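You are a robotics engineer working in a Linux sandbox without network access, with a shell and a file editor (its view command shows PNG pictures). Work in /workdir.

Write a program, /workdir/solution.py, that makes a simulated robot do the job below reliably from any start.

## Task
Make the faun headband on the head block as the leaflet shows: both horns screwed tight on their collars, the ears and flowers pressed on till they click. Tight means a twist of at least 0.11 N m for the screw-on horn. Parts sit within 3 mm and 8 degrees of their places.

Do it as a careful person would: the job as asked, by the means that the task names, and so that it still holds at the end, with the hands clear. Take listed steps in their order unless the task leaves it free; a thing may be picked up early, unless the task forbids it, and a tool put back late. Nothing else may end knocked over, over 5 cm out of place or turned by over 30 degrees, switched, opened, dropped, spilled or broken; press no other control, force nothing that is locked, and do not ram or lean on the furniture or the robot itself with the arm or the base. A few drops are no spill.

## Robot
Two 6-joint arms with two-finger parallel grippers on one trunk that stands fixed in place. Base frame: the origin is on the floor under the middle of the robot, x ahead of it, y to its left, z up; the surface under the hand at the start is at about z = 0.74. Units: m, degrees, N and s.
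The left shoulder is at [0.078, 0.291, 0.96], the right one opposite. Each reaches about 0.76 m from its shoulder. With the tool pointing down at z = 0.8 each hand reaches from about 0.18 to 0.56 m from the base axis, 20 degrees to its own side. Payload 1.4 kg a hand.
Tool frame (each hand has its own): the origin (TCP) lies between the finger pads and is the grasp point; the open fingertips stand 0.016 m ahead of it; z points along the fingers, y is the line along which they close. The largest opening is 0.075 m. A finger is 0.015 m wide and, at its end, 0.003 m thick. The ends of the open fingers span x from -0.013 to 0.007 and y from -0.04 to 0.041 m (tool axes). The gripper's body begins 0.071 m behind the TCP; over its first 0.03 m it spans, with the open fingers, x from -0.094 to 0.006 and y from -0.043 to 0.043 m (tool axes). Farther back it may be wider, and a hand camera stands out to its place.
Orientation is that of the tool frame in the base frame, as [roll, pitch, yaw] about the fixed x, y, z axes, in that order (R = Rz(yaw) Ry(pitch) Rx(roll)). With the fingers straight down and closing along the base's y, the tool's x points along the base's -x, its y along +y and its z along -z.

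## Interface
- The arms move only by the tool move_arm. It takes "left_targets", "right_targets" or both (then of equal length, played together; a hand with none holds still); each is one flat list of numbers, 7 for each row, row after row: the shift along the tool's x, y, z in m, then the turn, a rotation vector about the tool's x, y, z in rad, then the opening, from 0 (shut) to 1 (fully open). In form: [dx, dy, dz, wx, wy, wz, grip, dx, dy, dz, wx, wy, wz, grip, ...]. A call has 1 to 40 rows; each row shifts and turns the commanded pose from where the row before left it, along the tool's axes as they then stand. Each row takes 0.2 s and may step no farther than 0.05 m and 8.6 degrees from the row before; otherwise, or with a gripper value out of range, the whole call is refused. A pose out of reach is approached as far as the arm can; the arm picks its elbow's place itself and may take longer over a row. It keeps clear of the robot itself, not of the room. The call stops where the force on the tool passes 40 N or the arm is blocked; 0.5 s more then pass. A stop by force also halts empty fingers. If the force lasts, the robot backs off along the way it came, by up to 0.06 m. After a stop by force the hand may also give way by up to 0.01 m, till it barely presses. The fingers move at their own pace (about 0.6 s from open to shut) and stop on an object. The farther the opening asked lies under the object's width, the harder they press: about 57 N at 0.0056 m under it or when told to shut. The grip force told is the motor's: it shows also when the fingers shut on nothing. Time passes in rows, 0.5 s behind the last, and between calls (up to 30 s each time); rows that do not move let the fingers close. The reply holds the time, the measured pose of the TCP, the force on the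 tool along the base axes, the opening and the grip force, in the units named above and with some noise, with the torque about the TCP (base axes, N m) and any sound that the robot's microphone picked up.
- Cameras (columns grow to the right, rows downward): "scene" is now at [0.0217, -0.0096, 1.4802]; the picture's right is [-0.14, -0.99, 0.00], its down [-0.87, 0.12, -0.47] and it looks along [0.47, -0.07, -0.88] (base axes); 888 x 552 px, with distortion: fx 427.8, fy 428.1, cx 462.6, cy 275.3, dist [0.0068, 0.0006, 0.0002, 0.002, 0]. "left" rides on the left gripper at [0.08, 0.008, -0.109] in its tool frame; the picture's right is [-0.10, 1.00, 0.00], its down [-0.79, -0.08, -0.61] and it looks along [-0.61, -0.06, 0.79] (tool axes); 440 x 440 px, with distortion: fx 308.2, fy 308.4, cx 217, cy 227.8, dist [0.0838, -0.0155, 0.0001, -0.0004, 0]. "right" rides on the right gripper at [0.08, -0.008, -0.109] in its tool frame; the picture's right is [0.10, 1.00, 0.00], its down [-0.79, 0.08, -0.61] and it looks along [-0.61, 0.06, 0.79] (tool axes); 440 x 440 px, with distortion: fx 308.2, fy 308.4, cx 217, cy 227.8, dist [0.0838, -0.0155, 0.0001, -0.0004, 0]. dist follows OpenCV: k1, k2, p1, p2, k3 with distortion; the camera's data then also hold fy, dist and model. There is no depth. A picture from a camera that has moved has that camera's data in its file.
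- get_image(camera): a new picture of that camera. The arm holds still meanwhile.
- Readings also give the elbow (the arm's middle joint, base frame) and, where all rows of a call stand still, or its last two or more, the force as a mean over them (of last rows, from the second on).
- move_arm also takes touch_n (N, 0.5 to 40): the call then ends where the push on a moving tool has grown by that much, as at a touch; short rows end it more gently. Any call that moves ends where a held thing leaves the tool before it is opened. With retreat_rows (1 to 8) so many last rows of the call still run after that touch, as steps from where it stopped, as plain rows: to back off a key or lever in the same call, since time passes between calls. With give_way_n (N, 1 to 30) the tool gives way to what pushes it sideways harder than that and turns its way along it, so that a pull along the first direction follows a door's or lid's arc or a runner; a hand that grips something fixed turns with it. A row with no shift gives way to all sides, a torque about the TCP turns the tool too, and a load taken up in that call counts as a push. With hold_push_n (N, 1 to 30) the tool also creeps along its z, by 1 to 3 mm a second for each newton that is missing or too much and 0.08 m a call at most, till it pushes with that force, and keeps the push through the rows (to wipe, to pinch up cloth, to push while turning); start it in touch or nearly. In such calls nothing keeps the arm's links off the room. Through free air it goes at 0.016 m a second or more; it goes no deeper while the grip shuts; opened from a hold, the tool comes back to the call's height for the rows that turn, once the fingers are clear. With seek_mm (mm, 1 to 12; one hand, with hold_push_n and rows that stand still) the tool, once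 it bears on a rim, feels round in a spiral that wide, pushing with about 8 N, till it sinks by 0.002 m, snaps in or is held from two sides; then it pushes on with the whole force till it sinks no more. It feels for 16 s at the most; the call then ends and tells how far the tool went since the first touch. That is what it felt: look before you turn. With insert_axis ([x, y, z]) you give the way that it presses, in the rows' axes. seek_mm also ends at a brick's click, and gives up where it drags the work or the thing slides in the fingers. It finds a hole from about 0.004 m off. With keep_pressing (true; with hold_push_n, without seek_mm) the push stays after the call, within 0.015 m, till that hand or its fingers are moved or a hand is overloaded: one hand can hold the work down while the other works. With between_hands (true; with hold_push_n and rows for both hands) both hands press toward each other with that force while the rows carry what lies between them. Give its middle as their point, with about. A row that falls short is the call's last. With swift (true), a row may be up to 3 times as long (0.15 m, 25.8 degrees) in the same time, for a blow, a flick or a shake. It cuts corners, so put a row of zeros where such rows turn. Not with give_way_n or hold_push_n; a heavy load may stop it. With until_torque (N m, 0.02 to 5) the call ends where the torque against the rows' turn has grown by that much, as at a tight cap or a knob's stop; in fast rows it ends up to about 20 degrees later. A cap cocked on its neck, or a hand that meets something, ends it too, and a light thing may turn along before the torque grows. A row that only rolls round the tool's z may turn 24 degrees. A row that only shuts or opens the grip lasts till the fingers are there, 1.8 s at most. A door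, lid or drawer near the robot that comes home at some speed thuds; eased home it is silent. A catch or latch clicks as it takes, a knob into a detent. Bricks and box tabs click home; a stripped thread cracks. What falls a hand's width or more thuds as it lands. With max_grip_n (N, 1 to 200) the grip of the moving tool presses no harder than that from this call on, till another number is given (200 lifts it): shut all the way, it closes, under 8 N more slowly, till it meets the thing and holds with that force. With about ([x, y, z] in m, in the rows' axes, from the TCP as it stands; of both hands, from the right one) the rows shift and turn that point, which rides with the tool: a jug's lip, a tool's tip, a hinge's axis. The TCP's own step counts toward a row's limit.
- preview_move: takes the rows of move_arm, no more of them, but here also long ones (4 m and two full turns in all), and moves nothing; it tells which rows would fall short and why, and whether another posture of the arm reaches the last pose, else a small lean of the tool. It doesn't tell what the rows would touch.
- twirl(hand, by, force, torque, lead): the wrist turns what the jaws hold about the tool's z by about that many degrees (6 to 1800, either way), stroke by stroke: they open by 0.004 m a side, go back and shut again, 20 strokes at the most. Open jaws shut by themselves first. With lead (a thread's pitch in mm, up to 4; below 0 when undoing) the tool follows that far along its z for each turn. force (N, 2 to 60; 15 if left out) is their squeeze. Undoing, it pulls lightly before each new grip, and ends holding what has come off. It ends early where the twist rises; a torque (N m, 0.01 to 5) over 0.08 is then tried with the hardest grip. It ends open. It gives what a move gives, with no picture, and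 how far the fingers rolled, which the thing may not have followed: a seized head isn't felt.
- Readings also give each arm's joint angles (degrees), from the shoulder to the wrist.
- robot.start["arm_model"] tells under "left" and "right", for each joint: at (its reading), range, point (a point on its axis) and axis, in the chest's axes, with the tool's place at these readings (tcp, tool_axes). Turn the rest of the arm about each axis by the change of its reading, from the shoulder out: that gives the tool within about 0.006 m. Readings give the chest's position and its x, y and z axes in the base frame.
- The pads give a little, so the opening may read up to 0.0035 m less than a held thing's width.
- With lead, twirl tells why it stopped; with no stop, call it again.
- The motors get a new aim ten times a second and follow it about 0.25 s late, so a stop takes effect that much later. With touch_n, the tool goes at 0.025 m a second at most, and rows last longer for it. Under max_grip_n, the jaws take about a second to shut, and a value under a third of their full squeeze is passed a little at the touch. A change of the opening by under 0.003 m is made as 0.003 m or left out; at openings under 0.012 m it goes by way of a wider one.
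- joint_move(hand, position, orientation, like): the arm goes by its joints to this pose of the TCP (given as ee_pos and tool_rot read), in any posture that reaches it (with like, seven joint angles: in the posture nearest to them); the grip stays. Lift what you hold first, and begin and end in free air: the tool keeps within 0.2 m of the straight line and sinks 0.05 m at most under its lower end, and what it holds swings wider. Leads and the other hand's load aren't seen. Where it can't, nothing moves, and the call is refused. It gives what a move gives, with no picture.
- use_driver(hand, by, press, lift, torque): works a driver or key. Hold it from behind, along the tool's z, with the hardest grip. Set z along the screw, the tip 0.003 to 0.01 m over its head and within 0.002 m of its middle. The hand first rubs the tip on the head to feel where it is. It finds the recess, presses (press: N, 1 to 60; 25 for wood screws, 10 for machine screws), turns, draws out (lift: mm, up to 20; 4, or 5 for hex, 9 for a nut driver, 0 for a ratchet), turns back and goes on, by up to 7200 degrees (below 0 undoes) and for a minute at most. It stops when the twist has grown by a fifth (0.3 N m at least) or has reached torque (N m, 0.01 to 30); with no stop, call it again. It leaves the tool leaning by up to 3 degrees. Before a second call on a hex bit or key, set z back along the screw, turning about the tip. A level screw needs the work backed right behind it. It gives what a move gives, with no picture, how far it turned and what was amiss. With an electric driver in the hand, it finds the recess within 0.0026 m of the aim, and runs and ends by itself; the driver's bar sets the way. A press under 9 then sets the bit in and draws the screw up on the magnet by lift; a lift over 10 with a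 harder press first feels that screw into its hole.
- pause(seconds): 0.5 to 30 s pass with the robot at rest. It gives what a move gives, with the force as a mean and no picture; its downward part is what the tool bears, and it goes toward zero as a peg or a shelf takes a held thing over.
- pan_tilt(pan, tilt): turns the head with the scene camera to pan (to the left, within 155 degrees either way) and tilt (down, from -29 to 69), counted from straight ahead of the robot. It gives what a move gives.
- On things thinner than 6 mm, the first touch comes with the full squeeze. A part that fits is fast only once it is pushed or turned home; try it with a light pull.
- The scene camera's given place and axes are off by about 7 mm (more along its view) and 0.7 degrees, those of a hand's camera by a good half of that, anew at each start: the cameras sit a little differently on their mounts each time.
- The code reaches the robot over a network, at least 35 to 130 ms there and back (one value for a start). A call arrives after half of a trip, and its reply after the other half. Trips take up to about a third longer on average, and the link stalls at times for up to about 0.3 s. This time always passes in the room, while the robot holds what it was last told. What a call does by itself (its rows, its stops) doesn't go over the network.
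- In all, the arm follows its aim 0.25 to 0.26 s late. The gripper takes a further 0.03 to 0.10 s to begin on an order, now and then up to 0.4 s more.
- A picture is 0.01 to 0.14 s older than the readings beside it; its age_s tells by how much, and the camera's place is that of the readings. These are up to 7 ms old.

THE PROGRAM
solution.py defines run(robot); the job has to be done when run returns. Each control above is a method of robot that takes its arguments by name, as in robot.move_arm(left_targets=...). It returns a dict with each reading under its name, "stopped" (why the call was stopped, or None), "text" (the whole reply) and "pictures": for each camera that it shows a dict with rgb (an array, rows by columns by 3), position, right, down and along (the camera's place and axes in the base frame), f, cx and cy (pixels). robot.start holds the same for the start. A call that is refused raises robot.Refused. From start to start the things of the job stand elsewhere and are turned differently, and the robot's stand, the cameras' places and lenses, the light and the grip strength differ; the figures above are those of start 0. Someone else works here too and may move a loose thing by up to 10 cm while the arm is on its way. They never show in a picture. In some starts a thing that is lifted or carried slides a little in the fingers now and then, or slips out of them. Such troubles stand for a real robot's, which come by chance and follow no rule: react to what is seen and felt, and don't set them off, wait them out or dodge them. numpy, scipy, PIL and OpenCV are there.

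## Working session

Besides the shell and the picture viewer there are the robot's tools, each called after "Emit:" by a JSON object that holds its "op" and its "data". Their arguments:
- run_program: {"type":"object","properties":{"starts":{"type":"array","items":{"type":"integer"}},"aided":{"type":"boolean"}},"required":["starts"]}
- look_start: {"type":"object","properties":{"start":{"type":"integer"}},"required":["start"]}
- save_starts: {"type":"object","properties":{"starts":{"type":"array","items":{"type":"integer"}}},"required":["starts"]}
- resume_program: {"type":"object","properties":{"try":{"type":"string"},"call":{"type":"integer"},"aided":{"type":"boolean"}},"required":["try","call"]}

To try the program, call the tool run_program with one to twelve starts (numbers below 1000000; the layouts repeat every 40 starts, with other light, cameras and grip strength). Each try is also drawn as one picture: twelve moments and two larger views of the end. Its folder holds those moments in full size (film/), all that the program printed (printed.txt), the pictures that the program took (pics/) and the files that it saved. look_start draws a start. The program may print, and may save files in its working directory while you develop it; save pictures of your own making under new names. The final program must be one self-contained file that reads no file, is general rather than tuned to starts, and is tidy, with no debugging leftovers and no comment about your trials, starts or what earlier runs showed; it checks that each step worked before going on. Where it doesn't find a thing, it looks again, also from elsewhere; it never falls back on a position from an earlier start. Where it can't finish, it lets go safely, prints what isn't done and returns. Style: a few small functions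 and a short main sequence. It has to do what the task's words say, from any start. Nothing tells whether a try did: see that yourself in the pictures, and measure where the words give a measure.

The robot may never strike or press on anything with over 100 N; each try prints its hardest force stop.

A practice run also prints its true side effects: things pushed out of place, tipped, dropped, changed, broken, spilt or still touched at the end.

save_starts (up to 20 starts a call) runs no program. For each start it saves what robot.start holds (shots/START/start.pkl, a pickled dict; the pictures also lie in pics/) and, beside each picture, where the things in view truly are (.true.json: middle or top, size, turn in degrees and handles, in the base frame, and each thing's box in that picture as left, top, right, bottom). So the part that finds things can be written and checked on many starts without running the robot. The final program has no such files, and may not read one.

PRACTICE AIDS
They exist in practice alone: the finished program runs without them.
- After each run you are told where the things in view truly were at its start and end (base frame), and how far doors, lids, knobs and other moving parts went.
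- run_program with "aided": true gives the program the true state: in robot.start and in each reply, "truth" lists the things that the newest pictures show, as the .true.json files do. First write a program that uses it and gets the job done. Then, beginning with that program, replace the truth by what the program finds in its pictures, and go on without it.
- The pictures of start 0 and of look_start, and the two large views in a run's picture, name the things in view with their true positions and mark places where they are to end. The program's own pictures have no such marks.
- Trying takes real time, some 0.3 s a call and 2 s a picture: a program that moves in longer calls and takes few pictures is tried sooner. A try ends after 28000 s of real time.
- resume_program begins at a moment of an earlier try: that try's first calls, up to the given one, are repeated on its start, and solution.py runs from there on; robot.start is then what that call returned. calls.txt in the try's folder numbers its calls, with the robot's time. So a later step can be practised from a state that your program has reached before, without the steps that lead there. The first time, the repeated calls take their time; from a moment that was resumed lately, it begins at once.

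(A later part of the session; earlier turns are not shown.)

```bash
cd /workdir && cat src/08* src/09* src/10*
```

```text
# ---------------------------------------------------------------- the parts and how they may be held

LIFT, BACK, SPARE = 25, 30, 11
NEVER = np.inf
Grasps = namedtuple('Grasps', 'tools widths risks fitting')


def pinches(at, closings, width, risk=0.0, fitting=0.0):
    """Tool poses in a part's frame that pinch it at a point, coming from all sides, with the cost of using them."""
    found = []
    for y in unit(closings):
        z = unit(np.cross(y, np.cross(y, Z if abs(y[2]) < 0.99 else X)))
        for degrees in range(0, 360, 15):
            T = pose(np.c_[np.cross(y, z), y, z], at) @ turn(Y, degrees) @ shift(-PAD)
            found.append((T, width, risk, fitting))
    return found


def touches(at):
    """Tool poses that rest the lowest corner of the shut fingertips on a point."""
    tips = box((-4.9, -2.4, 12.6), (7.1, 2.4, 12.6))
    for yaw, tilt, roll in itertools.product(range(0, 360, 15), (15, 30, 45, 55), range(-90, 91, 30)):
        T = downward(yaw, tilt, roll)
        corners = apply(T, tips)
        yield shift(at - corners[corners[:, 2] < corners[:, 2].min() + 0.5].mean(0)) @ T, 0, tilt / 10, 0


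def all_round(step):
    return spin(2, np.radians(range(0, 360, step)))[..., 0]


class Kind:
    """What parts of one sort share. `downs` are the directions that may face the table, the usual ones first."""

    def __init__(self, shape, colour, downs, grasps, turns=False, squeeze=30, steady=1, proud=0.0, pokes=None):
        self.shape, self.colour, self.downs, self.steady = shape, colour, unit(downs), steady
        self.turns, self.squeeze, self.proud = turns, squeeze, proud
        self.grasps, self.pokes = self.unhindered(grasps), pokes and self.unhindered(pokes)

    def unhindered(self, grasps):
        """The grasps in whose way the part itself does not stand."""
        grasps, tree = Grasps(*map(np.array, zip(*grasps))), cKDTree(self.shape.skin)
        for back, spare, least in ((0, 3, -1), (15, SPARE, 1.5), (BACK, SPARE, 1.5)):
            balls = apply(grasps.tools, hand_balls(grasps.widths + spare * (grasps.widths > 0)) - back * Z)
            free = (tree.query(balls, distance_upper_bound=50)[0] - HAND_BALLS[:, 3]).min(1) > least
            grasps = Grasps(*(column[free] for column in grasps))
        return grasps

    @cached_property
    def crowding(self):
        """For each two grasps, the cost of two hands using them at once."""
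        balls, radii = np.float32(apply(self.grasps.tools, hand_balls(self.grasps.widths + SPARE / 2))), np.float32(HAND_BALLS[:, 3])
        at, along = apply(self.grasps.tools, PAD), self.grasps.tools[:, :3, 2]
        gaps, squares = np.zeros((len(balls), len(balls))), (balls ** 2).sum(-1)
        for k, own in enumerate(balls):
            apart = np.flatnonzero((along[:k] @ along[k] < 0.1) & (np.linalg.norm(at[:k] - at[k], axis=1) > 8))
            far = np.sqrt((squares[apart, :, None] + squares[k] - 2 * balls[apart] @ own.T).clip(0))
            gaps[k, apart] = gaps[apart, k] = ((far - radii).min(2) - radii).min(1)
        return np.where(gaps > 2, 16 / gaps.clip(2), NEVER)

    def lying(self, down, at, step=15):
        """Poses in which the part rests with its middle over a point of a surface."""
        T = pose(Rotation.align_vectors([-Z], [down])[0].as_matrix()) @ shift(-self.shape.centre)
        T = shift(-Z * apply(T, self.shape.points)[:, 2].min()) @ T
        yaws = [0] if self.turns and abs(down[2]) > 0.99 else range(0, 360, step)
        return [shift(at) @ turn(Z, yaw) @ T for yaw in yaws]


def tilted(*degrees):
    return [(np.sin(a), 0, -np.cos(a)) for a in np.radians(degrees)]


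def band_kind():
    grasps = [g for at in (STUD, STUD * MIRROR) for g in pinches(at + 10 * Z, all_round(20), 6)]
    return Kind(BAND, 'brown', tilted(0, 90, -68), grasps, squeeze=57)


def horn_kind():
    waist = all_round(30) @ spin(1, np.radians(22)).T
    grasps = pinches(14 * Z, all_round(15), 32) + pinches((6.5, 0, 40), waist, 23, 3, NEVER)
    return Kind(HORN, 'root', all_round(45) + 0.18 * Z, grasps, proud=THREAD)


def ear_kind(side):
    middle, across = apply(LEAF, 25 * Z) * (1, side, 1), LEAF[:3, 1] * (1, side, 1)
    grasps = pinches(11 * Z, [X, -X], 17) + pinches(middle, [X, -X], 11, 1, 4)
    for high in (0, 2 * X, -2 * X, 4 * X, -4 * X):
        risk = np.linalg.norm(high) ** 2 / 5
        grasps += pinches(high + middle, [across, -across], 37, risk, 4)
        grasps += pinches(high + 11 * Z - side * 1.5 * Y, [Z, -Z], 22, risk / 2, NEVER)
    return Kind(ear_shape(side), 'ear', [-X, X], grasps, steady=2, proud=5, pokes=list(touches(EAR_TOP)))


def flower_kind(colour, bloom):
    grasps = pinches(19 * Z, all_round(15), 27) + pinches(4 * Z, all_round(30), 13, 1, NEVER)
    return Kind(flower_shape(colour, bloom), colour, tilted(0, 63, 90, 137, 180), grasps, turns=True, proud=4)


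class Part(Frame):
    """A part, and its seat in the frame of what it is fitted to. `stem` is the height of the pin that it goes on."""

    def __init__(self, host, name, kind, seat, stem):
        super().__init__(host.belief, None, np.eye(4), spread(0, 0), kind.shape)
        self.host, self.name, self.kind, self.seat, self.stem = host, name, kind, shift(seat), stem
        self.misses = np.zeros((2, len(kind.grasps.tools)))
        self.found = self.fitted = False

    @property
    def offset(self):
        return inverse(self.host.pose @ self.seat) @ self.pose


def leaflet(head):
    """The parts in the order of the leaflet."""
    rim = [g for risk, z in enumerate((7.5, 9, 10.5)) for g in pinches(z * Z, all_round(15), 40, risk ** 2)]
    collar, horn = Kind(COLLAR, 'moss', tilted(0, 180), rim, turns=True), horn_kind()
    pink, daisy = flower_kind('pink', ROSE), flower_kind('white', DAISY)
    band, steps = Part(head, 'headband', band_kind(), REST * Z, 30), []
    for name, kinds, seat, stem in [('collar', [collar] * 2, STUD, 18.8), ('horn', [horn] * 2, STUD + COLLAR_THICK * Z, 9.4),
                                    ('ear', [ear_kind(1), ear_kind(-1)], EAR_PEG, 11),
                                    ('pink rose', [pink] * 2, VINE[2], 8.2), ('daisy', [daisy] * 2, VINE[1], 8.2)]:
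        steps += [('left ' + name, kinds[0], seat, stem), ('right ' + name, kinds[1], seat * MIRROR, stem)]
    steps += [('sunflower', flower_kind('yellow', DAISY), CROWN, 8.2), ('red rose', flower_kind('red', ROSE), VINE[0], 8.2)]
    return [band] + [Part(band, *step) for step in steps]


# ---------------------------------------------------------------- keeping clear

def finger_balls():
    """Balls that fill the finger on the tool's +y side: centre, radius and the side that it opens to."""
    for z, pitch in ((11, 4), (7, 4), (3, 5), (-2, 5), (-8, 6), (-15, 8), (-24, 10), (-35, 14), (-49, 18), (-65, 20)):
        far, inner, outer = (np.interp(z, FINGER[:, 0], column) for column in FINGER.T[1:])
        half = (outer - inner) / 2
        for x in np.linspace(far + half * 0.6, 7 - half * 0.6, int((7 - far - half) / pitch) + 2):
            yield x, inner + half, z, half * 1.2 + 0.2, 1


HAND_BALLS = np.array([*finger_balls(), *(np.array([*finger_balls()]) * (1, -1, 1, 1, -1)),
                       *[(x, y, -77, 24, 0) for x in (-78, -44, -8) for y in (-32, 0, 32)],
                       (-44, 0, -110, 42, 0), (-44, 0, -145, 46, 0), (-44, 0, -180, 48, 0),
                       (15, 0, -120, 20, 0), (48, 0, -120, 20, 0), (86, 0, -120, 30, 0)])


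def hand_balls(opening):
    return HAND_BALLS[:, :3] + np.multiply.outer(opening, HAND_BALLS[:, 4:] * Y / 2)


def downward(yaw, tilt, roll=0):
    """The tool pointing down, tilted forward, turned about the vertical, and rolled about the fingers."""
    return turn(Z, yaw) @ turn(Y, 180 - tilt) @ turn(Z, roll)


class Space:
    """Tells how far an arm and what it carries stay from the table, the things on it and what stands around it."""

    def __init__(self, board, solids):
        self.to_board = inverse(board)
        self.tree = cKDTree(np.vstack([apply(T, (PEGS if shape is BOARD else shape).skin) for shape, T in solids]))

    def gap(self, centres, radii, enough, skim):
        x, y, z = np.moveaxis(apply(self.to_board, centres), -1, 0)
        off_board = np.maximum(abs(x) - BOARD_HALF[0], abs(y) - BOARD_HALF[1])
        table = np.minimum(z + BOARD_THICK, np.hypot(z.clip(0), off_board.clip(0))) - radii
        table = table * np.where(radii < 5, skim, 1)
        leaflet_ = np.maximum.reduce([190 + 0.4 * z - x, abs(y) - 270, z - 280])
        neighbours = np.maximum.reduce([np.hypot((490 + y).clip(0), (40 - x).clip(0)), z - 125])
        trunk = np.linalg.norm(centres[..., :2], axis=-1) - 70
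        gaps = np.minimum(table, np.minimum.reduce([leaflet_, neighbours, trunk]) - radii).min(-1).clip(None, enough)
        open_ = gaps > -3
        for low, high in ((-9, 5), (5, 25), (25, 60)):
            some = (radii > low) & (radii <= high)
            if some.any() and open_.any():
                far = self.tree.query(centres[open_][:, some], distance_upper_bound=radii[some].max() + enough)[0]
                gaps[open_] = np.minimum(gaps[open_], (far - radii[some]).min(-1))
                open_ = gaps > -3
        return gaps

    def clearance(self, arm, q, opening, carried=np.zeros((0, 3)), enough=8.0, skim=1):
        """For each posture the least gap, up to `enough`. The fingertips' gap to the table counts `skim` times."""
        tools, joints, _ = chain(arm.base, q)
        limbs = [joints[:, k] + (joints[:, k + 1] - joints[:, k]) * share for k, share in
                 ((1, 0.5), (1, 0.75), (2, 0), (2, 0.25), (2, 0.5), (2, 0.75), (3, 0), (3, 0.6))]
        centres = np.concatenate([apply(tools, hand_balls(opening)), np.stack(limbs, 1), apply(tools, carried)], 1)
        return self.gap(centres, np.r_[HAND_BALLS[:, 3], [50] * len(limbs), [0] * len(carried)], enough, skim)

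    def route(self, arm, goal, carried):
        """Postures that lead to the goal: straight if that is clear, else over points drawn higher and higher up."""
        dice, ends = np.random.default_rng(0), np.array([arm.q, goal])
        slack = self.clearance(arm, ends, arm.opening, carried, 25)
        for boldness in np.linspace(0, 1, 120) ** 0.7:
            middle = ends + (ends[::-1] - ends) * dice.uniform(0, 0.4, (2, 1)) * dice.integers(2)
            middle += np.radians(boldness * dice.normal((0, -28, 0, 0, 0, 0), (12, 10, 18, 18, 12, 12), (2, 6)))
            corners = np.vstack([ends[0], middle.clip(LIMITS[:, 0] + 0.12, LIMITS[:, 1] - 0.12), ends[1]])
            path = np.vstack([np.linspace(a, b, int(np.degrees(abs(b - a)) @ (4, 4, 3, 2, 2, 1) / 12) + 2)[1:]
                              for a, b in zip(corners, corners[1:])])
            tips = apply(chain(arm.base, np.vstack([ends, path]))[0], HAND_BALLS[[0, -1, -4], :3])
            from_ends = np.linalg.norm(tips[2:, None] - tips[:2], axis=-1).min(-1)
            wanted = np.minimum((slack - 1.5 + 0.15 * from_ends).min(1), 22)
            if (self.clearance(arm, path, arm.opening, carried, 25) >= wanted).all():
                return path
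        raise Trouble(f'the {self.name} arm finds no clear way')


# ---------------------------------------------------------------- looking and getting about

GAZES = np.array([downward(yaw, tilt, roll) for yaw in range(-120, 121, 15) for tilt in range(-30, 61, 15)
                  for roll in (-35, 0, 35)])


class Bench:
    """Both arms, the cameras and all that is known of the things in front of them."""

    def __init__(self, robot):
        self.robot, self.belief = robot, Belief()
        self.arms = [Arm(robot, self.belief, side) for side in ('left', 'right')]
        self.arms[0].other, self.arms[1].other = self.arms[::-1]
        self.scene = Camera(self.belief, None, np.eye(4), spread(0.6, 7), 'scene')
        self.board = Frame(self.belief, None, shift((430, 0, 749)), spread(0, 0), BOARD)
        self.head = Frame(self.belief, self.board, np.eye(4), spread((0.05, 0.05, 0.3), (0.3, 0.3, 0.1)), HEAD)
        self.parts = leaflet(self.head)
        self.band = self.parts[0]

    def solids(self, *without):
        things = [self.board, self.head, *self.arms, *(part for part in self.parts if part.found)]
        links = [link for arm in self.arms if arm not in without for link in arm.links(arm.q)]
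        return [(thing.shape, thing.pose) for thing in things if thing not in without] + links

    def space(self, *without):
        return Space(self.board.pose, self.solids(*without))

    def held(self, arm):
        return next((part for part in self.parts if part.parent is arm), None)

    def ground(self, at):
        """The point of the board or the table under a point."""
        x, y, _ = apply(inverse(self.board.pose), at)
        return apply(self.board.pose, (x, y, 0 if (np.abs((x, y)) < BOARD_HALF).all() else -BOARD_THICK))

    def go(self, arm, target, opening=None):
        """Takes the tool to a pose by a clear way, with the other arm parked if it is in the way."""
        if not arm.aim_known:
            arm.take_aim()
        part = self.held(arm)
        carried = apply(part.state, part.shape.skin[::len(part.shape.skin) // 150 + 1]) if part else np.zeros((0, 3))
        goal = posture(arm.base, target)
        crowded = Space(self.board.pose @ shift(-500 * Z), arm.other.solids([arm.other.q]))
        if not self.held(arm.other) and crowded.clearance(arm, np.linspace(arm.q, goal, 8)[1:], arm.opening, carried, 15).min() < 15:
            self.park(arm.other)
        space = self.space(arm, part)
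        if opening is not None and space.clearance(arm, arm.q[None], opening)[0] > 5:
            arm.fingers(opening)
        arm.follow(space.route(arm, goal, carried), 0.7 if part else 1.0)
        if opening is not None:
            arm.fingers(opening)

    def park(self, arm):
        goal = np.radians([55 * arm.sign, 0, 90, 75, 0, 0])
        if abs(goal - arm.q).max() > 0.1:
            arm.follow(self.space(arm).route(arm, goal, np.zeros((0, 3))))

    def picture(self, camera):
        return self.robot.get_image(camera=camera.name)['pictures'][camera.name]

    def look(self, camera):
        return self.study(View(self.picture(camera), camera))

    def study(self, view):
        """Fits all that a picture shows. The view's `shares` tell how well each thing was met."""
        view.balance(self.solids())
        near = [part for part in self.parts if part.found and (view.camera is self.scene or np.linalg.norm(part.centre - view.eye) < 400)]
        view.shares = {}
        for thing in [self.head, self.board, *sorted(near, key=lambda part: part.parent is self.board)]:
            if thing.parent is self.board and thing is not self.head:
                thing.loosen(1, 0.3)
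                self.bed(thing)
            view.shares[thing] = view.fit(thing, self.solids(thing))
        return view

    def jostle(self):
        """Allows for the head block and the band having given way to a touch."""
        self.head.loosen((0.03, 0.03, 0.4), (0.3, 0.3, 0.02), np.zeros(3))
        if self.band.fitted:
            self.band.loosen((0.4, 1.5, 0.5), (0.4, 0.4, 0.3), np.zeros(3))

    def bed(self, part):
        """Uses the fact that a part lying about touches the board or the table."""
        points = apply(part.state, part.shape.skin)
        heights = points[:, 2] + BOARD_THICK * (abs(points[:, :2]) > BOARD_HALF).any(1)
        k, up = heights.argmin(), part.state[2, :3]
        slope = np.r_[np.cross(part.shape.skin[k], up), up] @ part.slope_from(self.board)
        if abs(heights[k]) < 3:
            self.belief.measure(slope, -heights[k], 0.6)

    def viewpoint(self, arm, target, known=(), distance=(190, 240, 300), subject=None, avoid=()):
        """The cheapest tool pose with a free sight of a point, from another side than the `known` eyes."""
        tools = np.concatenate([shift(target) @ GAZES @ shift(-apply(arm.camera.state, (0, -0.2 * far, far))) for far in distance])
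        q = posture(arm.base, tools)
        tools, q = tools[arm.slack(q) > 8], q[arm.slack(q) > 8]
        rays = apply(tools, arm.camera.state[:3, 3]) - target
        cost = np.linalg.norm(rays, axis=1) / 40 + np.linalg.norm(q - arm.q, axis=1)
        cost += (self.board.pose[2, 3] + 130 - target[2] - rays[:, 2]).clip(0) / 10
        for eye in known:
            cost += 10 * (unit(rays) @ unit(eye - target)) ** 4
        space, solids = Space(self.board.pose, [*self.solids(arm), *avoid]), self.solids(arm, subject)
        for k in np.argsort(cost):
            eye, sight = target + rays[k], np.r_[np.eye(3), -np.eye(3)] * 6 - rays[k]
            if space.clearance(arm, q[k:k + 1], FULL_OPENING, enough=25)[0] >= 25:
                first = np.min([shape.hit(apply(inverse(T), eye), sight @ T[:3, :3])[0] for shape, T in solids], axis=0)
                if (first > 0.93).sum() >= 5:
                    return cost[k], tools[k]
        return NEVER, None

    def peer(self, target, known=(), arms=None, **options):
        """Looks at a point with the hand that suits best."""
        choices = [(*self.viewpoint(arm, target, known, **options), arm) for arm in arms or self.arms if not self.held(arm)]
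        cost, tool, arm = min(choices, key=lambda choice: choice[0])
        if cost == NEVER:
            raise Trouble('no hand has a free sight')
        self.go(arm, tool, FULL_OPENING)
        return self.look(arm.camera)

    def blobs(self, view, colour, allowed, size, count):
        """The pixels around which a colour is densest."""
        density = cv2.GaussianBlur(np.float32(view.like(colour) * allowed), (0, 0), size / 3)
        for _ in range(count):
            _, peak, _, pixel = cv2.minMaxLoc(density)
            if peak > 0.03:
                cv2.circle(density, pixel, int(1.5 * size), 0, -1)
                yield np.array(pixel, float)

    def spot(self, view, part, near=None, radius=170):
        """Searches a picture for a loose part, anywhere on the table or near a point."""
        grid = view.at_height(np.dstack(np.meshgrid(*map(np.arange, view.size))), self.board.pose[2, 3] + 15)
        x, y, _ = np.moveaxis(apply(inverse(self.board.pose), grid), -1, 0)
        allowed = (abs(y) < 530) & (x > -250) & (x < np.where(abs(y) < 250, 180, 250) + 70 * (part is self.band))
        if near is not None:
            allowed &= np.linalg.norm((grid - near)[..., :2], axis=-1) < radius
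        painted = view.paint(self.solids(part))
        taken = (painted > 0) & (painted != NUMBER['board'])
        hidden = taken & (painted != NUMBER['peg']) & (part is not self.band)
        zoom = view.f[0] / np.linalg.norm(view.eye - (self.board.centre if near is None else near))
        finds = []
        for pixel in self.blobs(view, part.kind.colour, allowed & ~taken, min(part.shape.radius, 35) * zoom, 5):
            at = self.ground(view.at_height(pixel, self.board.pose[2, 3] + (70 if part is self.band else 12)))
            for rank, down in enumerate(part.kind.downs):
                score, T, slide = view.search(part.shape, part.kind.lying(down, at), (0.7 * part.shape.radius + 5) * zoom, hidden)
                centre = apply(T, part.shape.centre)
                moved = view.at_height(view.project(centre)[0] + slide, centre[2])
                finds.append((score - 0.04 * (rank > 0 and part.shape is not HORN), shift(moved - centre) @ T))
        for score, T in sorted(finds, key=lambda find: -find[0])[:3]:
            if score > 0.2:
                part.put(self.board, T, (5, 5, 8) if part is self.band else 10, 2.5)
                if (view.fit(part, self.solids(part), 0.4) or 0) >= 0.4:
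                    part.found = True
                    return True
        part.found = False
        return False

    def find_board(self):
        """Finds the head block, and with it the board, in the head camera's picture."""
        for tilt in (56, 48, 64):
            self.robot.pan_tilt(pan=0, tilt=tilt)
            picture = self.picture(self.scene)
            self.scene.state = camera_pose(picture)
            view, height = View(picture, self.scene), self.board.pose[2, 3]
            grid = view.at_height(np.dstack(np.meshgrid(*map(np.arange, view.size))), height + 90)
            ahead = (abs(grid[..., :2] - (450, 0)) < 300).all(-1)
            starts = [view.at_height(pixel, height + 90) - 90 * Z for pixel in self.blobs(view, 'head', ahead, 50, 4)]
            for _, T, slide in sorted((view.search(HEAD, [shift(at)], 50, ~ahead & ahead) for at in starts), key=lambda find: -find[0]):
                centre = apply(T, HEAD.centre)
                moved = view.at_height(view.project(centre)[0] + slide, centre[2])
                self.board.put(None, shift(moved - centre) @ T, (0.1, 0.1, 1.5), (8, 8, 2))
                view.balance(self.solids())
                if all((view.fit(thing, self.solids(thing)) or 0) >= 0.5 for thing in (self.head, self.board)):
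                    return view
        raise Trouble('the head block is not in sight')

    def find_parts(self, view):
        for colour in ('moss', 'red', 'pink', 'white', 'brown', 'root', 'yellow', 'ear'):
            for part in self.parts:
                if part.kind.colour == colour and not part.found:
                    self.spot(view, part)

    def calibrate(self, arm):
        """Learns where the camera sits on the hand, then how far the joints are off, from views of the board."""
        for opening in (15, FULL_OPENING):
            arm.fingers(opening)
            View(self.picture(arm.camera), arm.camera).fit(arm, [])
        eyes = []
        for x, y, distance in ((0, 0, 400), (0, 60, 360), (0, 0, 300), (-60, 300, 300), (60, 220, 300), (0, 40, 260), (0, 0, 260)):
            target = apply(self.board.pose, (x, y * arm.sign, 170 if y < 100 else 30))
            eyes.append(self.peer(target, eyes[-2:], [arm], distance=[distance]).eye)
        self.park(arm)

    def survey(self):
        for arm in self.arms:
            arm.take_aim()
            arm.follow([np.r_[arm.q[0], np.radians([0, 90, 75]), arm.q[4:]]])
            self.park(arm)
        self.find_parts(self.find_board())
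        for arm in self.arms:
            self.calibrate(arm)
```

```bash
cd /workdir && cat src/11* src/12*
```

```text
# ---------------------------------------------------------------- choosing grasps

Leg = namedtuple('Leg', 'arm grasp end where')


class Planner:
    """Finds the cheapest chain of grasps that takes a part to its seat, by way of the table or the other hand."""

    def __init__(self, bench, part):
        self.bench, self.part, self.grasps = bench, part, part.kind.grasps
        self.space = bench.space(part, *bench.arms)

    def costs(self, T, rise=LIFT, extra=0.0, space=None):
        """For each arm and grasp, the cost of taking or leaving the part at a pose."""
        tools = T @ self.grasps.tools
        costs = np.zeros((2, 1)) + self.grasps.risks + extra
        for arm, cost in zip(self.bench.arms, costs):
            slack, gaps = np.full(len(cost), 90.0), np.full(len(cost), 7.0)
            stops = [(np.eye(4), shift(-back * Z)) for back in (0, 12, BACK)] + [(shift(rise * Z), np.eye(4))]
            for up, back in stops:
                left = np.flatnonzero(cost < NEVER)
                q = posture(arm.base, up @ tools[left] @ back)
                slack[left] = np.minimum(slack[left], arm.slack(q))
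                q, left = q[slack[left] > 2], left[slack[left] > 2]
                clear = (space or self.space).clearance(arm, q, self.grasps.widths[left] + SPARE, enough=7, skim=5)
                gaps[left] = np.minimum(gaps[left], clear)
                cost[(gaps < 0.3) | (slack <= 2)] = NEVER
            cost += 8 / (gaps.clip(0) + 0.7) + 150 / slack.clip(2) ** 2
        return costs

    def seats(self):
        """The poses in which the part may be set on, and their costs. A horn needs room for its first turn."""
        part = self.part
        seats = [part.seat @ turn(Z, yaw) for yaw in (range(0, 360, 15) if part.kind.turns or part.shape is HORN else [0])]
        costs = np.array([self.costs(part.host.pose @ seat, part.stem + 15, self.grasps.fitting) for seat in seats])
        if part.shape is HORN:
            costs = np.maximum.reduce([np.roll(costs, k, 0) for k in range(3)])
            costs[1:] += 60
        return seats, costs

    def rests(self):
        """Poses on free spots of the board in which the part may be set down."""
        part, board = self.part, self.bench.board.pose
        downs = [-part.pose[2, :3]] if part.shape is HORN else part.kind.downs[:part.kind.steady]
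        for side in (1, -1):
            spots = apply(board, [(x, y * side, 0) for x in range(-100, 41, 20) for y in range(140, 381, 20)])
            free = self.space.tree.query(spots)[0].clip(None, min(part.shape.radius, 70) + 15)
            inward = np.linalg.norm(spots[:, :2] - (370, 150 * side), axis=1)
            for _ in range(2):
                spot = spots[(free - inward / 15).argmax()]
                free[np.linalg.norm(spots - spot, axis=1) < 70] = 0
                for T in [T for down in downs for T in part.kind.lying(down, spot, 30)]:
                    feet = apply(inverse(board) @ T, part.shape.points)
                    if (abs(feet[feet[:, 2] < 4, :2]) < BOARD_HALF - 3).all() and self.space.tree.query(apply(T, part.shape.skin[::5]), distance_upper_bound=6)[0].min() > 6:
                        yield T

    def meetings(self):
        """Poses in the air, over the board, in which the part may pass from hand to hand."""
        x, y, z = self.bench.board.pose[:3, 3]
        at = np.clip(x, 370, 440), y - np.copysign(130, y), z + 230
        return [pose(R, at - R @ self.part.shape.centre) for R in Rotation.random(250, random_state=0).as_matrix()]

    def regrasps(self, totals, stations):
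        """For each station the costs after passing it, and for each grasp the one before."""
        for T, costs, where in stations:
            arrive = totals + costs
            if where == 'table':
                yield arrive.min() + costs + 3, np.broadcast_to(arrive.argmin(), totals.shape), T, where
            for giver, cost in enumerate(arrive if where == 'air' else []):
                held = np.flatnonzero(cost < NEVER)
                if len(held):
                    passed = cost[held, None] + self.part.kind.crowding[held]
                    reached = passed.min(0) + costs + 3
                    reached[giver] = NEVER
                    yield reached, np.tile(held[passed.argmin(0)] + giver * len(cost), (2, 1)), T, where

    def beginnings(self, grasp):
        """The costs of the first grasps: the given one if the part is to stay in its hand, else any new one."""
        part, holds = self.part, np.array([self.part.parent is arm for arm in self.bench.arms])
        if grasp is not None:
            self.grasps = self.grasps._replace(tools=self.grasps.tools.copy())
            self.grasps.tools[grasp] = inverse(part.state)
            return np.where(np.outer(holds, np.arange(len(self.grasps.tools)) == grasp), 0, NEVER)
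        if holds.any():
            return self.costs(part.pose, 0, np.where(holds, NEVER, 0)[:, None], self.bench.space(part, part.parent.other))
        return self.costs(part.pose, extra=part.misses)

    def plan(self, grasp=None):
        """The cost and the legs of the best way."""
        arms, totals, (seats, endings) = self.bench.arms, self.beginnings(grasp), self.seats()
        ways, best, stations = np.full(totals.shape, None), (NEVER, []), None
        for count in range(4):
            seat, a, g = np.unravel_index((totals + endings).argmin(), endings.shape)
            if totals[a, g] + endings[seat, a, g] < best[0]:
                best = totals[a, g] + endings[seat, a, g], [*(ways[a, g] or []), Leg(arms[a], g, seats[seat], 'seat')]
            if best[0] < endings.min() + 10 + 8 * count or count == 3:
                return best
            stations = stations or [*[(T, self.costs(T), 'table') for T in self.rests()],
                                    *[(T, self.costs(T, 0), 'air') for T in self.meetings() if self.part.shape is not COLLAR]]
            before = ways.copy()
            for reached, source, T, where in list(self.regrasps(totals, stations)):
                for a, g in np.argwhere(reached < totals):
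                    came = np.unravel_index(source[a, g], totals.shape)
                    ways[a, g] = [*(before[came] or []), Leg(arms[came[0]], came[1], T, where)]
                totals = np.minimum(totals, reached)


# ---------------------------------------------------------------- handling the parts

TURNING_GRIP = 10


def yaw_of(T):
    return np.degrees(np.arctan2(T[1, 0], T[0, 0]))


class Maker(Bench):
    def sees(self, view, part):
        return (view.shares.get(part) or 0) >= 0.5

    def inspect(self, part):
        """Makes sure where a loose part lies, from two sides."""
        eyes = []
        for _ in range(2):
            view = self.peer(part.centre, eyes, subject=part)
            eyes.append(view.eye)
            if not self.sees(view, part) and not self.spot(view, part, part.centre):
                raise Trouble('it is not where it was')

    def look_with_both(self):
        return [self.look(arm.camera) for arm in self.arms]

    def grab(self, arm, part, grasp):
        """Takes a part from the table or from the other hand."""
        tool, width, giver = part.kind.grasps.tools[grasp], part.kind.grasps.widths[grasp], part.parent
        self.go(arm, part.pose @ tool @ shift(-BACK * Z), width + SPARE)
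        if not self.sees(self.look(arm.camera), part) and giver is not arm.other:
            raise Trouble('it is not where it was')
        arm.line(part.pose @ tool @ shift(-3 * Z))
        self.look(arm.camera)
        arm.settle(part.pose @ tool, PAD, (1, 1, 0.7), 2, 5)
        arm.fingers(0, part.kind.squeeze)
        if not max(width - 6, 1) < arm.opening < width + 4:
            self.let_go(arm, width)
            raise Trouble('the fingers missed it')
        part.ride_on(arm)
        if giver is arm.other:
            self.let_go(giver)
            self.back_off(giver)
        else:
            arm.line(shift(LIFT * Z) @ arm.pose)
        part.state = shift(-Y * apply(part.state @ tool, PAD)) @ part.state
        part.loosen(3, 1)
        self.check_hold(arm, part)

    def let_go(self, arm, width=None):
        arm.fingers((width or arm.opening + 1.5) + SPARE)
        arm.line(arm.pose @ shift(-BACK * Z))

    def back_off(self, arm):
        self.park(arm)

    def check_hold(self, arm, part):
        part.loosen((2, 6, 2), (2, 0.5, 2), apply(inverse(part.state), PAD))
        self.look(arm.camera)

    def set_down(self, arm, part, place):
        self.go(arm, shift(LIFT * Z) @ place @ inverse(part.state))
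        self.check_hold(arm, part)
        arm.line(shift(-Z) @ place @ inverse(part.state), 0.15)
        part.ride_on(self.board)
        part.loosen(6, 2)
        self.let_go(arm)

    def bring(self, part):
        """Passes a part on till a hand holds it as its seat needs."""
        for _ in range(6):
            if part.parent not in self.arms:
                self.inspect(part)
            legs = Planner(self, part).plan()[1]
            if legs:
                self.grab(legs[0].arm, part, legs[0].grasp)
                legs = Planner(self, part).plan(legs[0].grasp)[1]
            if not legs:
                break
            arm, _, end, where = legs[0]
            if where == 'seat':
                return arm, end
            if where == 'table':
                self.set_down(arm, part, end)
            else:
                self.go(arm, end @ inverse(part.state))
                self.check_hold(arm, part)
                self.peer(part.centre, [arm.camera.pose[:3, 3]], subject=part)
        raise Trouble('no grasp takes it to its seat')

    def lower(self, arm, part, seat):
        """Lowers the held part onto its pin while the other hand watches."""
        def above(rise):
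            return part.host.pose @ shift(rise * Z) @ seat @ inverse(part.state)
        self.go(arm, above(part.stem + 15))
        self.check_hold(arm, part)
        tip = apply(part.host.pose @ seat, CROWN + 25 * Z if part is self.band else part.stem * Z)
        later = arm.solids(posture(arm.base, np.array([above(0), above(0) @ shift(-BACK * Z)])))
        self.peer(tip, [arm.camera.pose[:3, 3]], subject=part, avoid=later)
        for _ in range(4):
            arm.line(above(part.stem + 4), 0.15)
            for _ in range(3):
                self.look_with_both()
                before = arm.q
                if arm.settle(above(part.stem + 2), part.state[:3, 3]) and before is arm.q:
                    break
            arm.line(above(part.kind.proud - 1), 0.08)
            self.jostle()
            part.loosen(2, 1)
            self.look_with_both()
            if part.offset[2, 3] < part.kind.proud + 1.5 and np.linalg.norm(part.offset[:2, 3]) < 2.5:
                return
        raise Trouble('it does not go onto its pin')

    def leave(self, arm, part):
        part.ride_on(part.host)
        part.loosen(2, 1)
        self.let_go(arm)
        self.jostle()

    def press(self, arm, part, point):
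        """Pushes harder and harder, toward the band's feet so that it stays upright, till there is a click."""
        at = apply(part.seat, point)
        way = self.head.pose[:3, :3] @ unit(at.clip((-8, -70, 0), (8, 70, 0)) - at)
        for force in (14, 22, 30, 34):
            arm.push(apply(inverse(arm.pose) @ part.pose, point), force * way)
            if 'click' in arm.heard:
                return True
        return False

    def poke(self, part):
        """Presses a part home with the shut fingertips."""
        planner = Planner(self, part)
        planner.grasps = part.kind.pokes
        costs = planner.costs(part.pose, 10)
        if costs.min() == NEVER:
            raise Trouble('no hand can press on it')
        a, g = np.unravel_index(costs.argmin(), costs.shape)
        arm, tool = self.arms[a], part.kind.pokes.tools[g]
        self.go(arm, part.pose @ shift(10 * Z) @ tool @ shift(-15 * Z), 0)
        self.look(arm.camera)
        arm.line(part.pose @ shift(3 * Z) @ tool)
        self.look(arm.camera)
        arm.settle(part.pose @ shift(2 * Z) @ tool, PAD, 1, 3, 5)
        arm.line(part.pose @ shift(-1.5 * Z) @ tool, 0.08)
        clicked = self.press(arm, part, EAR_TOP)
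        arm.line(part.pose @ shift(10 * Z) @ tool @ shift(-15 * Z))
        return clicked

    def swing(self, arm, horn, tool, degrees):
        """The postures that take a tool pose round the horn's upright axis."""
        axis = self.head.pose @ self.band.seat @ horn.seat
        return posture(arm.base, np.array([turn(axis[:3, 2], d, axis[:3, 3]) @ tool for d in degrees]))

    def first_turn(self, arm, horn):
        self.park(arm.other)
        path = self.swing(arm, horn, arm.pose, range(-5, -91, -5))
        free = (arm.slack(path) > 3) & (self.space(arm, horn).clearance(arm, path, arm.opening + SPARE) > 2)
        free &= arm.slack(self.swing(arm, horn, arm.pose @ shift(-BACK * Z), range(-5, -91, -5))) > 0
        if free[0]:
            arm.follow(path[np.minimum.accumulate(free)], 0.6, -2 * Z)

    def side_grip(self, horn, yaw, tilt):
        return self.head.pose @ self.band.seat @ horn.seat @ shift(19 * Z) @ downward(yaw, tilt) @ shift(-PAD)

    def arc(self, horn):
        """The arm, the tilt and the yaws of the longest swing round a horn."""
        space, yaws, arcs = self.space(horn, *self.arms), np.arange(130, -131, -5), []
        for arm, tilt in itertools.product(self.arms, (78, 84, 90)):
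            tools = np.array([self.side_grip(horn, yaw, tilt) for yaw in yaws])
            q = posture(arm.base, tools)
            free = (arm.slack(q) > 7) & (space.clearance(arm, q, 50) > 3)
            free &= arm.slack(posture(arm.base, tools @ shift(-BACK * Z))) > 0
            arcs += [(arm, tilt, yaws[run[free[run]]]) for run in np.split(np.arange(len(yaws)), np.flatnonzero(~free))]
        return max(arcs, key=lambda arc: len(arc[2]))

    def screw(self, horn):
        arm, tilt, yaws = self.arc(horn)
        def path():
            return posture(arm.base, np.array([self.side_grip(horn, yaw, tilt) for yaw in yaws]))
        self.go(arm, self.side_grip(horn, yaws[0], tilt) @ shift(-BACK * Z), 48)
        self.peer(horn.centre, [arm.camera.pose[:3, 3]], [arm.other], subject=horn, avoid=arm.solids([*path()[::4], path()[-1]]))
        self.look(arm.camera)
        arm.line(self.side_grip(horn, yaws[0], tilt))
        stroke = yaws[0] - yaws[-1]
        for _ in range(int((THREAD + 3) * 360 / stroke)):
            self.look(arm.camera)
            arm.settle(self.side_grip(horn, yaws[0], tilt), PAD, 1.2, 2, 3)
            arm.fingers(0, TURNING_GRIP)
            with suppress(Trouble):
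                arm.follow(path()[1:], 0.8, -3 * Z, until_torque=0.2)
            twist = arm.twist
            arm.fingers(48)
            arm.follow(path()[np.linalg.norm(path() - arm.q, axis=1).argmin()::-1])
            turned = self.turn_of(horn, arm.other.camera, stroke)
            if turned < 15 and twist > 0.15:
                break
        arm.line(arm.pose @ shift(-BACK * Z))

    def turn_of(self, horn, camera, most):
        """Sees how far a horn has turned on its stud."""
        view, before = View(self.picture(camera), camera), yaw_of(horn.state)
        poses = [self.band.pose @ horn.seat @ shift(horn.offset[2, 3] * Z) @ turn(Z, before - d) for d in range(0, most + 10, 5)]
        horn.put(self.band, view.search(HORN, poses, 5, view.covered(self.solids(horn), horn))[1], (1, 1, 6), 0.5)
        self.jostle()
        self.study(view)
        return (before - yaw_of(horn.state) + 90) % 360 - 90

    def mount(self, part):
        arm, seat = self.bring(part)
        for each in self.arms:
            each.heard = ''
        self.lower(arm, part, seat)
        if part.shape is HORN:
            self.first_turn(arm, part)
        if part.kind.turns and part.kind.proud:
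            self.press(arm, part, 10 * Z)
        self.leave(arm, part)
        part.fitted = True
        if part.shape is HORN:
            self.screw(part)
        if part.kind.pokes:
            self.look_with_both()
            self.poke(part)
        part.loosen(2, 1.5)
        self.jostle()
        self.look_with_both()
```

Emit:
{"op": "run_program", "data": {"starts": [0,1], "aided": true}}

```text
start 0: the program ran to its end; ended at 426 s after 224 calls; force stops 0; side effects: fb ear0 is still touched; picture: runs/017_start0/film.png
truly, at the start (base frame, m): vine headband middle [0.535, 0.23, 0.815], turned -90.0 degrees; moss collar middle [0.467, -0.432, 0.754], turned -49.0 degrees; moss collar middle [0.584, -0.186, 0.754], turned -167.0 degrees; screw-on horn middle [0.615, 0.139, 0.762], turned 90.0 degrees; left faun ear middle [0.346, 0.256, 0.753], turned 151.0 degrees; screw-on horn middle [0.447, -0.282, 0.761], turned 36.0 degrees; right faun ear middle [0.531, -0.239, 0.754], turned 13.0 degrees; red rose middle [0.461, -0.344, 0.761], turned -28.0 degrees; white daisy middle [0.413, 0.412, 0.752], turned -103.0 degrees; white daisy middle [0.331, 0.13, 0.752], turned -147.0 degrees; pink rose middle [0.453, 0.158, 0.761], turned 65.0 degrees; pink rose middle [0.377, -0.192, 0.761], turned -17.0 degrees; yellow sunflower middle [0.459, 0.292, 0.761], turned -85.0 degrees; head block middle [0.48, -0.025, 0.824], turned -90.0 degrees; dial thermometer middle [0.588, -0.555, 0.801], turned -90.0 degrees; headband board middle [0.48, -0.025, 0.754], turned -90.0 degrees
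truly, at the end (base frame, m): vine headband middle [0.461, -0.025, 0.855], turned -90.0 degrees; moss collar middle [0.48, 0.017, 0.907], turned 50.0 degrees; moss collar middle [0.481, -0.066, 0.907], turned -103.0 degrees; screw-on horn middle [0.615, 0.139, 0.762], turned 90.0 degrees; left faun ear middle [0.485, 0.088, 0.905], turned -90.0 degrees; screw-on horn middle [0.447, -0.282, 0.761], turned 36.0 degrees; right faun ear middle [0.531, -0.239, 0.754], turned 13.0 degrees; red rose middle [0.461, -0.344, 0.761], turned -28.0 degrees; white daisy middle [0.413, 0.412, 0.752], turned -103.0 degrees; white daisy middle [0.331, 0.13, 0.752], turned -147.0 degrees; yellow sunflower middle [0.459, 0.292, 0.761], turned -85.0 degrees; head block middle [0.48, -0.025, 0.824], turned -90.0 degrees; headband board middle [0.48, -0.025, 0.754], turned -90.0 degrees; headband leaflet middle [0.75, -0.025, 0.873], turned -90.0 degrees
 in peer
    raise Trouble('no hand has a free sight')
<run_path>.Trouble: no hand has a free sight

580.065158367157 78.316546631 85

start 1: the program ran to its end; ended at 793 s after 397 calls; force stops 0; side effects: none; picture: runs/017_start1/film.png
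truly, at the start (base frame, m): vine headband middle [0.52, 0.309, 0.811], turned 124.0 degrees; moss collar middle [0.434, -0.358, 0.754], turned 94.0 degrees; moss collar middle [0.354, -0.381, 0.754], turned 110.0 degrees; screw-on horn middle [0.519, 0.123, 0.76], turned 75.0 degrees; left faun ear middle [0.356, 0.167, 0.754], turned 98.0 degrees; screw-on horn middle [0.262, -0.231, 0.761], turned -155.0 degrees; right faun ear middle [0.509, -0.247, 0.753], turned -111.0 degrees; red rose middle [0.508, 0.004, 0.761], turned 41.0 degrees; white daisy middle [0.455, 0.17, 0.761], turned 101.0 degrees; white daisy middle [0.253, -0.301, 0.761], turned -24.0 degrees; pink rose middle [0.346, 0.27, 0.761], turned 9.0 degrees; pink rose middle [0.234, -0.124, 0.752], turned -129.0 degrees; yellow sunflower middle [0.385, 0.337, 0.761], turned -152.0 degrees; head block middle [0.38, -0.025, 0.824], turned -90.0 degrees; headband board middle [0.38, -0.025, 0.754], turned -90.0 degrees; headband leaflet middle [0.656, -0.019, 0.873], turned -89.0 degrees
truly, at the end (base frame, m): vine headband middle [0.361, -0.025, 0.855], turned -90.0 degrees; moss collar middle [0.38, 0.016, 0.907], turned 139.0 degrees; moss collar middle [0.381, -0.066, 0.907], turned -148.0 degrees; left faun ear middle [0.381, 0.09, 0.88], turned -90.0 degrees; screw-on horn middle [0.262, -0.231, 0.761], turned -155.0 degrees; right faun ear middle [0.38, -0.139, 0.88], turned -90.0 degrees; white daisy middle [0.455, 0.17, 0.761], turned 101.0 degrees; white daisy middle [0.253, -0.301, 0.761], turned -24.0 degrees; pink rose middle [0.346, 0.041, 0.89], turned -120.0 degrees; pink rose middle [0.234, -0.124, 0.752], turned -129.0 degrees; yellow sunflower middle [0.385, 0.337, 0.761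], turned -152.0 degrees; head block middle [0.38, -0.025, 0.824], turned -90.0 degrees; headband board middle [0.38, -0.025, 0.754], turned -90.0 degrees; headband leaflet middle [0.656, -0.019, 0.873], turned -89.0 degrees
, in inspect
    raise Trouble('it is not where it was')
<run_path>.Trouble: it is not where it was

1148.9959471225739 159.122270273 145
```

```bash
cd /workdir && cut -c1-190 runs/017_start0/log.txt | grep -vE " pic|settle" | tr -s ' ' | awk '/CHECKPOINT right collar/{f=1} f'
```

```text
[ 298.2 c166] CHECKPOINT right collar
[ 307.4 c170] PLAN left ear 21.57 left w22 [-0.97 0.26 0. ] table | left w22 [-1. 0. 0.] air | right w37 [ 0.97 -0.23 -0.12] seat
[ 331.7 c181] fingers left (0, 30) -> 20.5 28.1
[ 333.7 c183] GRABBED left ear left [-0.3 -2. -1.1 0.7 2.5 0.4]
[ 333.7 c183] PLAN left ear 19.83 left w22 [-0.97 0.24 0.04] table | left w22 [-1. 0. 0.] air | right w37 [ 0.97 -0.23 -0.12] seat
[ 358.1 c193] PLAN left ear 14.96 left w22 [-1. 0. 0.] air | right w37 [ 0.97 -0.23 -0.12] seat
[ 375.0 c201] fingers left (0, 30) -> 20.6 27.6
[ 377.0 c203] GRABBED left ear left [-0.6 0.1 -0.3 -0.5 0.3 0.6]
[ 377.0 c203] PLAN left ear 13.8 left w22 [-1. -0.01 -0. ] air | right w37 [ 0.97 -0.23 -0.12] seat
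[ 393.7 c208] PLAN left ear 8.19 right w37 [ 0.97 -0.23 -0.12] seat
[ 410.1 c218] fingers right (0, 30) -> 33.9 26.1
[ 418.4 c222] GRABBED left ear right [ 0.4 -0.9 -1.6 -0.2 -0. -0.5]
[ 418.4 c222] PLAN left ear 6.2 right w37 [ 0.97 -0.2 -0.13] seat
[ 425.8 c224] Traceback (most recent call last):
 File "solution.py", line 1665, in run
 b.mount(p); save(b,p.name)
 ~~~~~~~^^^
 File "solution.py", line 1589, in new
 r=old(s,*a,**k)
 File "solution.py", line 1536, in mount
 self.lower(arm, part, seat)
 ~~~~~~~~~~^^^^^^^^^^^^^^^^^
 File "solution.py", line 1589, in new
 r=old(s,*a,**k)
 File "solution.py", line 1422, in lower
 self.peer(tip, [arm.camera.pose[:3, 3]], subject=part, avoid=later)
 ~~~~~~~~~^^^^^^^^^^^^^^^^^^^^^^^^^^^^^^^^^^^^^^^^^^^^^^^^^^^^^^^^^^
 File "solution.py", line 1131, in peer
 raise Trouble('no hand has a free sight')
<run_path>.Trouble: no hand has a free sight
```

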